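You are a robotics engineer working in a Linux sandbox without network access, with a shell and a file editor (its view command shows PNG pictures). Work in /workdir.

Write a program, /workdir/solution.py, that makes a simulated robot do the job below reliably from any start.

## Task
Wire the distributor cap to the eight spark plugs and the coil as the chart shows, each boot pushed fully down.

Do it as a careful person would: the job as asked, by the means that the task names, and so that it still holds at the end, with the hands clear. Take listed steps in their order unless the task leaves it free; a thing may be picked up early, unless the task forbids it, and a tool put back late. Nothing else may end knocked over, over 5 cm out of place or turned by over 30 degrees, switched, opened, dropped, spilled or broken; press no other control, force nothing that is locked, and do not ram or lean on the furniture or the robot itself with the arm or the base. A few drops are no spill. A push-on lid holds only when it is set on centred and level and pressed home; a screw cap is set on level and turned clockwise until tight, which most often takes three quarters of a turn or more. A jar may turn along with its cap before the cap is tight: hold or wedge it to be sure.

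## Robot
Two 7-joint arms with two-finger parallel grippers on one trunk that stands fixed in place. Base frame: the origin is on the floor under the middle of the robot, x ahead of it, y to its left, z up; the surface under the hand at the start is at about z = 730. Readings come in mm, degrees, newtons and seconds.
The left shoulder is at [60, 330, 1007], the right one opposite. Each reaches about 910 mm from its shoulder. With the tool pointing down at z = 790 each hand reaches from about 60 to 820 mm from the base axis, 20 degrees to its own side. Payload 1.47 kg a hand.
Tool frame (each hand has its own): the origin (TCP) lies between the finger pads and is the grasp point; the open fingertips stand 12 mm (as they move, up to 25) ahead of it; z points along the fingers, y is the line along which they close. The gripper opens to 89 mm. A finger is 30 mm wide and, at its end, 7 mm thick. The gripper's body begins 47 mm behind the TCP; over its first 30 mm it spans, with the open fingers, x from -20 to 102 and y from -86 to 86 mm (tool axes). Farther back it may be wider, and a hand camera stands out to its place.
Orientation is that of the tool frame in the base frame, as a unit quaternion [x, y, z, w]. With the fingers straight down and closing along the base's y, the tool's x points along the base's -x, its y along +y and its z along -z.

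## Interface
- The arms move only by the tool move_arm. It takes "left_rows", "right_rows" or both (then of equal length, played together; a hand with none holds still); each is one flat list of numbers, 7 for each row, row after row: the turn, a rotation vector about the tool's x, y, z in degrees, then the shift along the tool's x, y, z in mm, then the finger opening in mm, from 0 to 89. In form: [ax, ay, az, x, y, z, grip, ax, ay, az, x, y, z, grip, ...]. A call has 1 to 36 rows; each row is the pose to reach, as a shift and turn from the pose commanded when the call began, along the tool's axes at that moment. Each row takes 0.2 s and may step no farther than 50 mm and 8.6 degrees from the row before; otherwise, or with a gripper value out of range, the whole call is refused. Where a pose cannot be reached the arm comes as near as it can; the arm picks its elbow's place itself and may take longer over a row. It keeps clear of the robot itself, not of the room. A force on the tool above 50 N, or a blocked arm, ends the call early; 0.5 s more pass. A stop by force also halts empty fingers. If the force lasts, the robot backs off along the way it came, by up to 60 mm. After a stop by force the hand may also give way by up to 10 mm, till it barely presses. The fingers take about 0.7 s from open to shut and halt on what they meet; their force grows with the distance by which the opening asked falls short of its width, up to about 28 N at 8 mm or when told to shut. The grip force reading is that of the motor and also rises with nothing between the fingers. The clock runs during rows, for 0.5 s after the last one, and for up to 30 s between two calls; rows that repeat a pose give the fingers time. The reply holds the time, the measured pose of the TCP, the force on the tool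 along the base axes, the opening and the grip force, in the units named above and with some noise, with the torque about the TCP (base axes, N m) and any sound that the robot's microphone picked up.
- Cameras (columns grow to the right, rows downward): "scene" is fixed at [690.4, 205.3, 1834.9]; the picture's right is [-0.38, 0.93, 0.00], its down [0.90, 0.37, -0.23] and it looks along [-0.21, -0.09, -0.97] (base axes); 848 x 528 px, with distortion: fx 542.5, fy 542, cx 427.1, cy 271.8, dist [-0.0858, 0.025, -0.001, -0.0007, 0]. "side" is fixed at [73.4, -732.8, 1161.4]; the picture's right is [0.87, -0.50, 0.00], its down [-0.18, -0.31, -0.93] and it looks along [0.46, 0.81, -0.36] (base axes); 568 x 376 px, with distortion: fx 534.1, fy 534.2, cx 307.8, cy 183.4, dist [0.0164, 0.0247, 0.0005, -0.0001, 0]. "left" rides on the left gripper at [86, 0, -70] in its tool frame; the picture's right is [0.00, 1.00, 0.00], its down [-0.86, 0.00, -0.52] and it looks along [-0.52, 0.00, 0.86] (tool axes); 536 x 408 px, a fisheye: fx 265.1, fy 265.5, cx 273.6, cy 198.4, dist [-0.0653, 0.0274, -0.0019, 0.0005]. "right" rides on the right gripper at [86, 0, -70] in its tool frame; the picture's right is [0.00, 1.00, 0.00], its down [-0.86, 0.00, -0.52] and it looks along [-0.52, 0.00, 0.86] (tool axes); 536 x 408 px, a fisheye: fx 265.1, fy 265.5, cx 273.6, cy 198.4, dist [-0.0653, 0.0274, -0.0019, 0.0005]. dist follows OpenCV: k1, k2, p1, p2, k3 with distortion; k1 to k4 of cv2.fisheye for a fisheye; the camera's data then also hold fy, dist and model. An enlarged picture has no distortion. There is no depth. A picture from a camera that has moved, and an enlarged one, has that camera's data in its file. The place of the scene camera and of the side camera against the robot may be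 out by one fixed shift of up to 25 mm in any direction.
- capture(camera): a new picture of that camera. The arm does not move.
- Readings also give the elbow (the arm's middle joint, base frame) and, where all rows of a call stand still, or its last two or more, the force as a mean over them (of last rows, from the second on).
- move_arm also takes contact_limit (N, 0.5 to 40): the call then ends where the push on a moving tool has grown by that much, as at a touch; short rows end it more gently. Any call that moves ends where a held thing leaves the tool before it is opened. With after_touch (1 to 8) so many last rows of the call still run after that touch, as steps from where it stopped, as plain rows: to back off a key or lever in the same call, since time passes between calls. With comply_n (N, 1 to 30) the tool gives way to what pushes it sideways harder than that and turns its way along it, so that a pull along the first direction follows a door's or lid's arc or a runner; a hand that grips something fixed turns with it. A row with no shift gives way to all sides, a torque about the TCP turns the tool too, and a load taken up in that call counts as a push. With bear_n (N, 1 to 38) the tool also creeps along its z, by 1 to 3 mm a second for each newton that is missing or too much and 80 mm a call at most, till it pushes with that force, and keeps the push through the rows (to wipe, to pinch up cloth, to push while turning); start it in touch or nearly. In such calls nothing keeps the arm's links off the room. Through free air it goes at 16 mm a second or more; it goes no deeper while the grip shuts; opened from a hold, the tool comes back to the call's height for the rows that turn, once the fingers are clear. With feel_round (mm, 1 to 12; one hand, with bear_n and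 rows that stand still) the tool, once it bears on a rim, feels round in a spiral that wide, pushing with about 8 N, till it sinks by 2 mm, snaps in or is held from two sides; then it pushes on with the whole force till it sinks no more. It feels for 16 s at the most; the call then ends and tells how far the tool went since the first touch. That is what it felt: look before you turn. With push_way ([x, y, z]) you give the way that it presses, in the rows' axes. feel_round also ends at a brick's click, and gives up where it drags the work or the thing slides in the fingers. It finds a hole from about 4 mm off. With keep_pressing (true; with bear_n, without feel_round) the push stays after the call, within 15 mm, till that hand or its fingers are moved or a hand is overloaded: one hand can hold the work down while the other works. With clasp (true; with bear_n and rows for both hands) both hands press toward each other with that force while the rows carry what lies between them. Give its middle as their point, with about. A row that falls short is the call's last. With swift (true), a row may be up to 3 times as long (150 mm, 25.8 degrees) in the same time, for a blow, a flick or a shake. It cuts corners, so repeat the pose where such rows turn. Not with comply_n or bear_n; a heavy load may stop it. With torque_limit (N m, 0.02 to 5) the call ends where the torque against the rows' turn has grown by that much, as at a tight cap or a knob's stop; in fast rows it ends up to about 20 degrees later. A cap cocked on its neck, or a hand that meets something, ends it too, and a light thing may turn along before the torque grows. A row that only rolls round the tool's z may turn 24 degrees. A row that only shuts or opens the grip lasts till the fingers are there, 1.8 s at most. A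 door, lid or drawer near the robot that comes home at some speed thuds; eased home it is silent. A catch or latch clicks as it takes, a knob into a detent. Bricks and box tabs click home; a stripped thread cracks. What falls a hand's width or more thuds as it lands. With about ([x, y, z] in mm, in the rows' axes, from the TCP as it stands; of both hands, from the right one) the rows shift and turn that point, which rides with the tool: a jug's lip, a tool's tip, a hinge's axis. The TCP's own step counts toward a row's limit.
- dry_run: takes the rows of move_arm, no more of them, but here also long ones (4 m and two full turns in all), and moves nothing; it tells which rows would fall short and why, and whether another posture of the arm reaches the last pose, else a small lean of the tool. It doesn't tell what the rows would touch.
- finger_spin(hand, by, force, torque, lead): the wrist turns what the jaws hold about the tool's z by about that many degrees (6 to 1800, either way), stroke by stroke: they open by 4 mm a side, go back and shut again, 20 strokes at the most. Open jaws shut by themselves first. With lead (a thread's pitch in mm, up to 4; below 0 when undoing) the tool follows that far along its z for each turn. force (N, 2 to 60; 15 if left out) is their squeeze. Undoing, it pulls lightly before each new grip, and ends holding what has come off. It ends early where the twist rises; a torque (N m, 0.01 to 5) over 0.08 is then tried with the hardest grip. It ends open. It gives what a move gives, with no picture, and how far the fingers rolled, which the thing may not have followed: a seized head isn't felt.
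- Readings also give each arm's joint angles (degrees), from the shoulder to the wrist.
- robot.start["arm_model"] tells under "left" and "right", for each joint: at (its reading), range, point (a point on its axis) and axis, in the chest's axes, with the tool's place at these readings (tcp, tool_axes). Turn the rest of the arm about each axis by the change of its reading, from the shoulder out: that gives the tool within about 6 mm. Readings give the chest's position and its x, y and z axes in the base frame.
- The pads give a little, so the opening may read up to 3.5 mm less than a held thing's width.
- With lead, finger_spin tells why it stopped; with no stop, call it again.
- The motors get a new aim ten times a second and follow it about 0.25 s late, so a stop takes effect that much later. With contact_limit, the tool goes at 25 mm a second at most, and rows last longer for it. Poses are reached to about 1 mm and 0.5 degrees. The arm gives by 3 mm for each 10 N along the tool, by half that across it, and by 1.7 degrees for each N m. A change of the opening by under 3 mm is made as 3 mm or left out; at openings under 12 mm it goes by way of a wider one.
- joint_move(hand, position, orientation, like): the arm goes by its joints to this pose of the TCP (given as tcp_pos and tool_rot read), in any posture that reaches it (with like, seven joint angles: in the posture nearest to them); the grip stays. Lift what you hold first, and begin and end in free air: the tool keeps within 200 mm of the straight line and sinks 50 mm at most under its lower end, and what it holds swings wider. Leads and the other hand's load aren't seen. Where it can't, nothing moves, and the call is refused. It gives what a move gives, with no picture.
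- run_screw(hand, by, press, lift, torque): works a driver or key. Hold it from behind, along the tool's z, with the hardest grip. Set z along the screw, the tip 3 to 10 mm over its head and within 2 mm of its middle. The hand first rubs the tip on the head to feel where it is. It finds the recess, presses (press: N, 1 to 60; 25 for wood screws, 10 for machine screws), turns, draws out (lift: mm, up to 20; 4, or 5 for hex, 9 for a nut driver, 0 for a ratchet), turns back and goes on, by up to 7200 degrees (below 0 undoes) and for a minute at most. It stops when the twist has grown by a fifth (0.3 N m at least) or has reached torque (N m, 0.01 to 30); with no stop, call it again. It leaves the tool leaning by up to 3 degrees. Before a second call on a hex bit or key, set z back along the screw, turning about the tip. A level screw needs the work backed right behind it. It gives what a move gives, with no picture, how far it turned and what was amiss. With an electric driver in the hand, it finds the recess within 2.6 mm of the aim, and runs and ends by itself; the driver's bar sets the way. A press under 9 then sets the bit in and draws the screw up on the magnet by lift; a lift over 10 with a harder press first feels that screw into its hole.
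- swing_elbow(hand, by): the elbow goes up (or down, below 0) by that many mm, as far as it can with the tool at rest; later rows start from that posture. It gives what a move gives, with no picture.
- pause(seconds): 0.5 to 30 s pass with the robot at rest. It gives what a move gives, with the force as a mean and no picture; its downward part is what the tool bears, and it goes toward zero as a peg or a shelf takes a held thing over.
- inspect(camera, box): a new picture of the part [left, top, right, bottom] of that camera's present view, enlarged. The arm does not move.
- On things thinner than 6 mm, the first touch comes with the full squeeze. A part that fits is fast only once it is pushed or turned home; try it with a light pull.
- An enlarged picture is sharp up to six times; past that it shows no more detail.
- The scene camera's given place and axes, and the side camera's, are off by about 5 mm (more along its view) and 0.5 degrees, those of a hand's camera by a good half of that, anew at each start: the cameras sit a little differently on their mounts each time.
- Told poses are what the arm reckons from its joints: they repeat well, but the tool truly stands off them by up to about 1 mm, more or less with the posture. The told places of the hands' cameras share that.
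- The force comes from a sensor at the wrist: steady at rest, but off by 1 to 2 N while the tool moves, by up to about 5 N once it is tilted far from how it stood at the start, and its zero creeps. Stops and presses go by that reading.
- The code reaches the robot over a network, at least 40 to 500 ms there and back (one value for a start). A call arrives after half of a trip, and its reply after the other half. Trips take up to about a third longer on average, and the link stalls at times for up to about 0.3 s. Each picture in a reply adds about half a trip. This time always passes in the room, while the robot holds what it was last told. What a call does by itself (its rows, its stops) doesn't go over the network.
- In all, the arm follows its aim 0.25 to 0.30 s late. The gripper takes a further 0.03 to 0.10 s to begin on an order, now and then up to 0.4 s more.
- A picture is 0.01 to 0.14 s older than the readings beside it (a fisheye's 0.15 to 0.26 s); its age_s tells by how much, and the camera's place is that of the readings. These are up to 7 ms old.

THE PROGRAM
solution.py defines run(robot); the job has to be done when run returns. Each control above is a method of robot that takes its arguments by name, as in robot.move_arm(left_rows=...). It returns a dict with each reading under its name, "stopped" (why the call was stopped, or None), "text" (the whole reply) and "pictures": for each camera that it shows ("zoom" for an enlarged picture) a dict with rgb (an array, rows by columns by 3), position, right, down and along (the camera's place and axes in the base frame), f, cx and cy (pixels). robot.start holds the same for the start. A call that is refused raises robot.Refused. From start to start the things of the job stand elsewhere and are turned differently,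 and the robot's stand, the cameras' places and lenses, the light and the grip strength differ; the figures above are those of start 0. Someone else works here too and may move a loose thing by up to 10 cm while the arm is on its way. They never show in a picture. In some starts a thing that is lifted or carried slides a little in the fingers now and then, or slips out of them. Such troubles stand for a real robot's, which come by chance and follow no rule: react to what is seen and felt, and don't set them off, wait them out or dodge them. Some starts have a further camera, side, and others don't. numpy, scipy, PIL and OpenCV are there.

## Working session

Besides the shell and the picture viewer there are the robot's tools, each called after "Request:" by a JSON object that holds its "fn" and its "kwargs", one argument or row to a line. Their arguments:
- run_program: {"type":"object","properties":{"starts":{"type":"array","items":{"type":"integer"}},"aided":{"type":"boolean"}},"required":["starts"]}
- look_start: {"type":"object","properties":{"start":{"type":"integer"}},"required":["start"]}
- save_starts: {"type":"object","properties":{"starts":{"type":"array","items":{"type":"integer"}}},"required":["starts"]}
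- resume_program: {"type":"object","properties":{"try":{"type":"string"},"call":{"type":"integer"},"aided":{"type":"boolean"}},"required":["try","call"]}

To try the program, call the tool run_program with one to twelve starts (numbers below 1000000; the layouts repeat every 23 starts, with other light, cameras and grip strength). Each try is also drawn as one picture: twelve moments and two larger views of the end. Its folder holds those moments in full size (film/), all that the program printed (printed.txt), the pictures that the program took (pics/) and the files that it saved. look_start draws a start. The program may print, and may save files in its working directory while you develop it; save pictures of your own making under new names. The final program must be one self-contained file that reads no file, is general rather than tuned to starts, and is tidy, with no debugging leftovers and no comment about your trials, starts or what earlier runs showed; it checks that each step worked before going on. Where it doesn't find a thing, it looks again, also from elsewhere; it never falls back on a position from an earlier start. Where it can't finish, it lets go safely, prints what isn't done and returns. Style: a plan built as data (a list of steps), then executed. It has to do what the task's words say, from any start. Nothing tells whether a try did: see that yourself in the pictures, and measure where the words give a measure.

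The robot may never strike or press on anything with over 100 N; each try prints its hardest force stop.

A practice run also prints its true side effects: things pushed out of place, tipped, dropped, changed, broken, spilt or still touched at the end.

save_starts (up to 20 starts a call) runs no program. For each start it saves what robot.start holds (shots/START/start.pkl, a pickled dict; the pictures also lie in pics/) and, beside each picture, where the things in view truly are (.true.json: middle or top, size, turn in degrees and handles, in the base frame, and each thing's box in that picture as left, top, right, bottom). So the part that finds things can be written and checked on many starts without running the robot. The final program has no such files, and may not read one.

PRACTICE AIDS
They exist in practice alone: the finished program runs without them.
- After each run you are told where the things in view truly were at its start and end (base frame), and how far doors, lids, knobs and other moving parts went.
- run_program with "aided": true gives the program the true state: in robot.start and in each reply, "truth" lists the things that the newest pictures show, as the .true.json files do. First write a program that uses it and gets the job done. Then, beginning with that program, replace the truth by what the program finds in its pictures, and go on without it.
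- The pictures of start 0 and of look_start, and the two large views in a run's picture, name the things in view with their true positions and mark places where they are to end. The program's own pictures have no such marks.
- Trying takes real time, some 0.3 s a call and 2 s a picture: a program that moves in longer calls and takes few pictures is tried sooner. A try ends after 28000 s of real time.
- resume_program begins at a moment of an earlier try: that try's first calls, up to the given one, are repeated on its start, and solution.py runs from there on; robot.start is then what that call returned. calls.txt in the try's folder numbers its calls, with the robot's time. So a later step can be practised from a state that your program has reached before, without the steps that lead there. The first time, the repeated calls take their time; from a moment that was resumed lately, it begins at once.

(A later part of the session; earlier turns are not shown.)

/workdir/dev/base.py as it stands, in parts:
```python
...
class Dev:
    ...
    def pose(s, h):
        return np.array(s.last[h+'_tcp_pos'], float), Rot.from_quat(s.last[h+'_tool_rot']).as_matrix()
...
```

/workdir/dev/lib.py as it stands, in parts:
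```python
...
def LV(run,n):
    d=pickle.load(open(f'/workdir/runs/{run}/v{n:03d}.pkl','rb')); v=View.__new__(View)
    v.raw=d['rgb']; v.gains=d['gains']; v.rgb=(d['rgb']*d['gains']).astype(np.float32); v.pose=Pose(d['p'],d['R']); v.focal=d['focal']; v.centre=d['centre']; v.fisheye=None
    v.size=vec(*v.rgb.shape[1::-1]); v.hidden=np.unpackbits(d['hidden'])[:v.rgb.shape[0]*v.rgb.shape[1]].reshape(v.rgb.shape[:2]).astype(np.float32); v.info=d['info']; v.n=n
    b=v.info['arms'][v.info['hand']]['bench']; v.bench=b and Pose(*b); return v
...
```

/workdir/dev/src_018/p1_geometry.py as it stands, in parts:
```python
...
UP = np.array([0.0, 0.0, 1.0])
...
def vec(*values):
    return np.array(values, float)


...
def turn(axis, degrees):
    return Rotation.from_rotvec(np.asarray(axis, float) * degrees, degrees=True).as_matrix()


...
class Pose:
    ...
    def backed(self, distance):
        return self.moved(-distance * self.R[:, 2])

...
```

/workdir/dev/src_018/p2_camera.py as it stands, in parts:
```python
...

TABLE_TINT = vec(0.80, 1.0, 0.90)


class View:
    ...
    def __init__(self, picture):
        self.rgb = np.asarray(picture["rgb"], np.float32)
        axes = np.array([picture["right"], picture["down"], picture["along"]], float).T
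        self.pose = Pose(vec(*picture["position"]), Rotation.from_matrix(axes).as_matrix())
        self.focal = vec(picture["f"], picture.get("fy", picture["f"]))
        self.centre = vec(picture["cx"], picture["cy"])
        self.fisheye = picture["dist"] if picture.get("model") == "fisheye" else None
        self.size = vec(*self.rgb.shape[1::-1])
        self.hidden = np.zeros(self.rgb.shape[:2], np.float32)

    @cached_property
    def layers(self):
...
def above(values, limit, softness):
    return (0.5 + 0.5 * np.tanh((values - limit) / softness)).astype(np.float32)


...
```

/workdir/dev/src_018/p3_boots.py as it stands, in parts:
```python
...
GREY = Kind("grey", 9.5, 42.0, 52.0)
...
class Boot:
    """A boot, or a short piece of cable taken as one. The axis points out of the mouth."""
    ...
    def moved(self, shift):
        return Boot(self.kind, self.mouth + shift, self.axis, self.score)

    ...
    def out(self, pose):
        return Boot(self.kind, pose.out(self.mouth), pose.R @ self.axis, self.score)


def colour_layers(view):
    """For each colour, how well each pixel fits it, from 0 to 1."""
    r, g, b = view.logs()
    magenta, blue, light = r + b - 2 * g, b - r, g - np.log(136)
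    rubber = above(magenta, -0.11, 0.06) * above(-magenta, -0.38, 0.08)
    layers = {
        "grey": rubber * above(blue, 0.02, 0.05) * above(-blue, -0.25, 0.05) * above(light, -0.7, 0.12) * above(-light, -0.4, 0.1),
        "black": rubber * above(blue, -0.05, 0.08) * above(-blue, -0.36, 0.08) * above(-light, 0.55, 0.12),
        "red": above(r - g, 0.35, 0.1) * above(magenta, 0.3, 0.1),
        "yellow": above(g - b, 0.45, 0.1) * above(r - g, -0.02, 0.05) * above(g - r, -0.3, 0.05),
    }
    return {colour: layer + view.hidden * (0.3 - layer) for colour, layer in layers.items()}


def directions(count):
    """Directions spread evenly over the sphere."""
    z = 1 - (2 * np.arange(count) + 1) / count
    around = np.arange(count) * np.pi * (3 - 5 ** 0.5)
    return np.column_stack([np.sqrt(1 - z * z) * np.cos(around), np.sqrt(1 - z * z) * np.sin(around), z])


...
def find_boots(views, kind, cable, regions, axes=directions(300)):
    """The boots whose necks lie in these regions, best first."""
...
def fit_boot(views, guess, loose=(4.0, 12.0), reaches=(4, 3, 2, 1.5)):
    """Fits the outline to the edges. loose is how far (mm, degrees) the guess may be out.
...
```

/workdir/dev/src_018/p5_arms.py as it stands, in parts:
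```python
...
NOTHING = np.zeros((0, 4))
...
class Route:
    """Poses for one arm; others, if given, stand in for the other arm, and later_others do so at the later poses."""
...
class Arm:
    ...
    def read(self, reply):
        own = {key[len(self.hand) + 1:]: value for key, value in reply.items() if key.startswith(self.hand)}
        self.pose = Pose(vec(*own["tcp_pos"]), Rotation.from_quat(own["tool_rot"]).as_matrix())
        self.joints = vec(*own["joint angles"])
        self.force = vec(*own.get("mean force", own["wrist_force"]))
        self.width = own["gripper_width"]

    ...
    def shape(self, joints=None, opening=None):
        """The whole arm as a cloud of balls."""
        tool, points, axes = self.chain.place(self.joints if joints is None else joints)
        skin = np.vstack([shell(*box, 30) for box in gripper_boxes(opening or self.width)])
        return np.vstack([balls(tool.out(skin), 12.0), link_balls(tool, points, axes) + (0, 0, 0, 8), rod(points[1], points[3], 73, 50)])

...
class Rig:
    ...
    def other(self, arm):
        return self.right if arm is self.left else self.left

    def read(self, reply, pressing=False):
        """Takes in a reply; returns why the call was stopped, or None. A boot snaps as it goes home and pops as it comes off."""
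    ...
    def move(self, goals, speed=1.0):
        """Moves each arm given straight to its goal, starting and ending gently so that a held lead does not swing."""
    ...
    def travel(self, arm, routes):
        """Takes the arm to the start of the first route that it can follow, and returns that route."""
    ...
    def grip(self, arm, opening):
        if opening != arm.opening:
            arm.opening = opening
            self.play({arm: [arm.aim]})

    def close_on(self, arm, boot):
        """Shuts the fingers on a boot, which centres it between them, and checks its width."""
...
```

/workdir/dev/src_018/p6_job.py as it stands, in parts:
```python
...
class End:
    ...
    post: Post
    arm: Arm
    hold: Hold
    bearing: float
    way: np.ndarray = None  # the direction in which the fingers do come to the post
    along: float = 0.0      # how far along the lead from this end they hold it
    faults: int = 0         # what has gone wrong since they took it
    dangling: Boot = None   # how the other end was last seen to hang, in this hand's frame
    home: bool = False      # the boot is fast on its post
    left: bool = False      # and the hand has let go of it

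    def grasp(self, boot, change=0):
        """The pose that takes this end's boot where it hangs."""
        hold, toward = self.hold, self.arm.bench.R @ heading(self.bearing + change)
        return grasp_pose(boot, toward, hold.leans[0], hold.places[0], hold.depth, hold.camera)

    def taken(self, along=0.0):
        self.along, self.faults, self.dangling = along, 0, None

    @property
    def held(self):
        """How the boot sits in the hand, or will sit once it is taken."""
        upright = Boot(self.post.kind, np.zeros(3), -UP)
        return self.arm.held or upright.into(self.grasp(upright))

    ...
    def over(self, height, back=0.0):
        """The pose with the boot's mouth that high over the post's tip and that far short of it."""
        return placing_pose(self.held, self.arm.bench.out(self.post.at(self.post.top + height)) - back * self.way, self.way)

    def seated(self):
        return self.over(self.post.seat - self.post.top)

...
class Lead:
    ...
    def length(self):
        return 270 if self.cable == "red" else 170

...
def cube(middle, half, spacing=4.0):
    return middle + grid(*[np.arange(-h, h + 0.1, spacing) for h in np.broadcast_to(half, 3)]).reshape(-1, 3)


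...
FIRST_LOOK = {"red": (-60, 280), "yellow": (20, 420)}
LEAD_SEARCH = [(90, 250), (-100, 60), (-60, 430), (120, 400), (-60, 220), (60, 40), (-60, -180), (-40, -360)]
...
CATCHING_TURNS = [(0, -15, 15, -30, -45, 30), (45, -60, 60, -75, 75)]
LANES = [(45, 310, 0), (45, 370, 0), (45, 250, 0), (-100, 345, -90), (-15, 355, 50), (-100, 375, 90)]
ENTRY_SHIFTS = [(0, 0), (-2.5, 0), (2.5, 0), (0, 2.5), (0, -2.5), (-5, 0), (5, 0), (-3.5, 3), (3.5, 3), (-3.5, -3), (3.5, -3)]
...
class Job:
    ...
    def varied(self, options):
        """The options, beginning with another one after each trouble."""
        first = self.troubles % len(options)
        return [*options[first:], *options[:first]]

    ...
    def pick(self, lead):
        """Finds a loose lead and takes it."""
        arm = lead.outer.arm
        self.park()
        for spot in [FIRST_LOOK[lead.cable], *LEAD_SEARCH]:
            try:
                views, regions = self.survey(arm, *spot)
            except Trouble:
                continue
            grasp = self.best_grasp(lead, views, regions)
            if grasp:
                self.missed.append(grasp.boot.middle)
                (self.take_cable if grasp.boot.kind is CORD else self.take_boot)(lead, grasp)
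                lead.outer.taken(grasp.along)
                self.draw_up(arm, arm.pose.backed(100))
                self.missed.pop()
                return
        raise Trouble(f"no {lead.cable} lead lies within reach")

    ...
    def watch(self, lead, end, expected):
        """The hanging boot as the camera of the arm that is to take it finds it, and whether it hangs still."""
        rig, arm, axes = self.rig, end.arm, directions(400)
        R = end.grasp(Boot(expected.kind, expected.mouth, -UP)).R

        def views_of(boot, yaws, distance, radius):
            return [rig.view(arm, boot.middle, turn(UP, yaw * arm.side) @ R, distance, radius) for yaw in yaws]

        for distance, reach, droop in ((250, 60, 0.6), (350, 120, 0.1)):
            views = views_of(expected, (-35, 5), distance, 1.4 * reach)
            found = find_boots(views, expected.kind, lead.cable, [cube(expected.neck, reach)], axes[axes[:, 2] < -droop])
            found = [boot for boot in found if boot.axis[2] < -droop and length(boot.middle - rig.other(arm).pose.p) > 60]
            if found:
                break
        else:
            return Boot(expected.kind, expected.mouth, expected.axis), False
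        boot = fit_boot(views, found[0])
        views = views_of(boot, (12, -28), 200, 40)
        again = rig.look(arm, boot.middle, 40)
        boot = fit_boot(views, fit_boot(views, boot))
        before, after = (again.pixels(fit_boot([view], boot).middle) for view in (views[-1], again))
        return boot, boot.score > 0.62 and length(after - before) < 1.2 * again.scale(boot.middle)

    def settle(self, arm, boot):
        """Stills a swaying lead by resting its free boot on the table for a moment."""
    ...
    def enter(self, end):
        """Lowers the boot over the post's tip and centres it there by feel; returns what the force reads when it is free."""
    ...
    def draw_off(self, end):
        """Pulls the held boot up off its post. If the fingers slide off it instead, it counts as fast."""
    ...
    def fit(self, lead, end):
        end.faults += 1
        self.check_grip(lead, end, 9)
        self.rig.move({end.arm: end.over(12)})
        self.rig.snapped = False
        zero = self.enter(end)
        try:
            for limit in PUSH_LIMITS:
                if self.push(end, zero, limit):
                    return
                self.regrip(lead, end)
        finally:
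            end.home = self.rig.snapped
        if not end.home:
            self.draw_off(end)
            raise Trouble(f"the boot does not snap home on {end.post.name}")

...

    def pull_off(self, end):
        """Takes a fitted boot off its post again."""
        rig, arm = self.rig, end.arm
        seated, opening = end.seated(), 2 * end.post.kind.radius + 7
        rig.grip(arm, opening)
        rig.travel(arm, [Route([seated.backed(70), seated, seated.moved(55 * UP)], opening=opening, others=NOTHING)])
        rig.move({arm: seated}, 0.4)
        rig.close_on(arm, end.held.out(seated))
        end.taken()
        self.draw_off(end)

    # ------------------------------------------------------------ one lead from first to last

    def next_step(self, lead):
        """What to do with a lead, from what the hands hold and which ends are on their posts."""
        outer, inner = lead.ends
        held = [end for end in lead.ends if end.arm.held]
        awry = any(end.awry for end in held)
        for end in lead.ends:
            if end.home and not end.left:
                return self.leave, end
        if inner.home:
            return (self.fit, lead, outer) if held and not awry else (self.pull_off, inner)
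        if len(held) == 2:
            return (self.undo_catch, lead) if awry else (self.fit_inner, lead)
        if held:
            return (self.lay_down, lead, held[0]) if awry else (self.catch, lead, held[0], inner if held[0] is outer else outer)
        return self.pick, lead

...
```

```bash
cd /workdir && python3 - <<'E'
import re
def sub(f,a,b):
    s=open(f).read(); assert s.count(a)==1,(f,a,s.count(a)); open(f,'w').write(s.replace(a,b))
J='src/p6_job.py'
sub('src/p2_camera.py','''        self.hidden = np.zeros(self.rgb.shape[:2], np.float32)
''','''        self.hidden = np.zeros(self.rgb.shape[:2], np.float32)
        self.least_blue = LYING_BLUE
''')
sub('src/p2_camera.py','''TABLE_TINT = vec(0.80, 1.0, 0.90)
''','''TABLE_TINT = vec(0.80, 1.0, 0.90)
LYING_BLUE, HANGING_BLUE = 0.02, -0.08  # how bluish grey rubber looks at least
''')
sub('src/p3_boots.py','''        "grey": rubber * above(blue, 0.02, 0.05) * above(-blue, -0.25, 0.05) * above(light, -0.7, 0.12) * above(-light, -0.4, 0.1),
''','''        "grey": rubber * bluish * above(light, -0.7, 0.12) * above(-light, -0.4, 0.1),
''')
sub('src/p3_boots.py','''    layers = {
''','''    bluish = above(blue, view.least_blue, 0.05) * above(-blue, -0.25, 0.05)
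    layers = {
''')
sub(J,'LANES = [(45, 310, 0), (45, 370, 0), (45, 250, 0), (-100, 345, -90), (-15, 355, 50), (-100, 375, 90)]',
      'LANES = [(45, 310, 0), (45, 370, 0), (45, 250, 0), (30, 375, -90), (-20, 375, -90), (20, 355, 50), (-20, 375, 90)]')
sub(J,'''        for spot in [FIRST_LOOK[lead.cable], *LEAD_SEARCH]:
''','''        for spot in [FIRST_LOOK[lead.cable], *np.add(LEAD_SEARCH, self.varied((0, 40, -30))[0])]:
''')
s=open(J).read()
a=s.index('        def views_of(boot, yaws'); b=s.index('        before, after = (again')
s=s[:a]+'''        def views_of(boot, yaws, distance, radius):
            views = [rig.view(arm, boot.middle, turn(UP, yaw * arm.side) @ R, distance, radius) for yaw in yaws]
            for view in views:
                view.least_blue = HANGING_BLUE
            return views

        boot, best = Boot(expected.kind, expected.mouth, expected.axis), 0.0
        for distance, reach, droop in ((250, 60, 0.6), (350, 120, 0.1)):
            views = views_of(expected, (-35, 5), distance, 1.4 * reach)
            for guess in find_boots(views, expected.kind, lead.cable, [cube(expected.neck, reach)], axes[axes[:, 2] < -droop]):
                if guess.score > best and guess.axis[2] < -droop and length(guess.middle - rig.other(arm).pose.p) > 60:
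                    boot, best = fit_boot(views, guess), guess.score
            if best > 0.7:
                break
        if not best:
            return boot, False
        *views, again = views_of(boot, (12, -28, -28), 200, 40)
        boot = fit_boot(views, fit_boot(views, boot))
'''+s[b:]
open(J,'w').write(s)
sub(J,'''    home: bool = False      # the boot is fast on its post
''','''    perched: bool = False   # the boot slipped out right over its post, and may stand on the tip
    home: bool = False      # the boot is fast on its post
''')
sub(J,'''        zero = self.enter(end)
        try:
            for limit''','''        try:
            zero = self.enter(end)
            for limit''')
sub(J,'''            end.home = self.rig.snapped
        if not end.home:''','''            end.home = self.rig.snapped
            end.perched = not end.home and not end.arm.held
        if not end.home:''')
sub(J,'''        self.along, self.faults, self.dangling = along, 0, None
''','''        self.along, self.faults, self.dangling, self.perched = along, 0, None, False
''')
s=open(J).read()
a=s.index('    def pull_off(self, end):'); b=s.index('    # ------------------------------------------------------------ one lead from')
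s=s[:a]+'''    def take_at_post(self, end, pose):
        rig, arm, opening = self.rig, end.arm, 2 * end.post.kind.radius + (7 if end.home else 14)
        rig.grip(arm, opening)
        rig.travel(arm, [Route([pose.backed(70), pose, pose.moved(55 * UP)], opening=opening, others=NOTHING)])
        rig.move({arm: pose}, 0.4)
        rig.close_on(arm, end.held.out(pose))
        end.taken()

    def pull_off(self, end):
        """Takes a fitted boot off its post again."""
        self.take_at_post(end, end.seated())
        self.draw_off(end)

    def retake(self, end):
        """Takes a boot that perches on the tip of its post, where its cable makes it lean away from the hand."""
        end.perched = False
        self.take_at_post(end, end.over(-10, -5))
        self.rig.move({end.arm: end.over(20)}, 0.2)

'''+s[b:]
open(J,'w').write(s)
sub(J,'''        if inner.home:
            return (self.fit, lead, outer) if held''','''        if inner.home and outer.perched:
            return self.retake, outer
        if inner.home:
            return (self.fit, lead, outer) if held''')
E
cat > /tmp/g2.py <<'E'
exec(open('/workdir/dev/lib.py').read())
axes=directions(400)
for run,k in [('018_start80',(100,101)),('018_start80',(115,116)),('018_start71',(112,113)),('017_start57',(98,99)),('017_start63',(128,129)),('018_start81',(147,148)),('018_start87',(136,137))]:
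  o=[]
  for lb in(LYING_BLUE,HANGING_BLUE):
    vs=[LV(run,j) for j in (*k,k[1]+1,k[1]+2)]
    for v in vs: v.least_blue=lb
    t=vs[0].info['target']; f=find_boots(vs[:2],GREY,'red',[cube(t+26*UP,60)],axes[axes[:,2]<-.6])
    if f: b=fit_boot(vs[:2],f[0]); c=fit_boot(vs[2:],fit_boot(vs[2:],b)); o.append('%.2f %.2f %.2f |'%(f[0].score,b.score,c.score))
    else: o.append('none |')
  print(run,k,*o)
E
sed -i 's/v.fisheye=None/v.fisheye=None; v.least_blue=LYING_BLUE/' dev/lib.py; python3 /tmp/g2.py; grep -n "TRUTH\|p7" runs/018_start76/log.txt | tail -2 | cut -c1-150; sed -n 1160,1175p runs/018_start76/log.txt | cut -c1-130
```

```text
018_start80 (100, 101) 0.38 0.24 0.31 | 0.86 0.55 0.83 |
018_start80 (115, 116) 0.40 0.29 0.46 | 0.87 0.88 0.87 |
018_start71 (112, 113) 0.43 0.49 0.50 | 0.91 0.88 0.89 |
017_start57 (98, 99) 0.39 0.49 0.44 | 0.58 0.84 0.84 |
017_start63 (128, 129) 0.44 0.12 0.11 | 0.88 0.69 0.72 |
018_start81 (147, 148) 0.93 0.86 0.89 | 0.95 0.84 0.87 |
018_start87 (136, 137) 0.48 0.64 0.65 | 0.91 0.81 0.84 |
8947:3965.4 r10544 c2692     TRUTH held right mid [-3.59  0.   21.85] true [-1.88  0.1  20.6 ]
9951:4325.4 r11220 c2941 VERDICT 6 t4-0 p4+1 t5+2 p5+1 t7-3 p7+18
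 918.0 r 2943 c 597     TRUTH held left mid [-2.94 -0.   20.58] true [-2.8   0.5  19.97]
 918.0 r 2943 c 597 look 123 check_grip left
 918.0 r 2943 c 597   neck_shift 0.0
 919.1 r 2948 c 598   move_arm l p[523 252 871] q[  94  -67 -106  130   16   42 -113] F[1 0 0] w13.2 n2 
 919.1 r 2948 c 598 > enter plug 7
 919.9 r 2951 c 599   move_arm l p[524 252 862] q[  95  -68 -108  129   15   42 -114] F[1 0 0] w17.2 n1 
 921.9 r 2960 c 600   move_arm l p[523 251 851] q[  95  -69 -109  129   14   42 -115] F[ 0 -1  0] w18.7 n7 
 921.9 r 2960 c 600 > centre left
 921.9 r 2969 c 602 INJECT J ('red', 'plug 7', 'tower 7') 0.0 []
 921.9 r 2972 c 604     TRUTH held left mid [-2.94  0.   20.58] true [-3.51 -3.19 29.46]
 921.9 r 2972 c 604 TROUBLE in centre the lead has slipped in the left hand
 921.9 r 2972 c 604 TROUBLE in enter the lead has slipped in the left hand
 921.9 r 2972 c 604 TROUBLE in fit the lead has slipped in the left hand
 921.9 r 2972 c 604 > retreat
 926.4 r 2977 c 605   move_arm l p[524 255 854] q[  95  -68 -109  129   14   42 -114] F[1 0 0] w26.0 n1 
 928.0 r 2979 c 606   move_arm l p[514 318 871] q[  88  -66 -108  125   12   53 -113] F[0 0 0] w26.0 n5 
```

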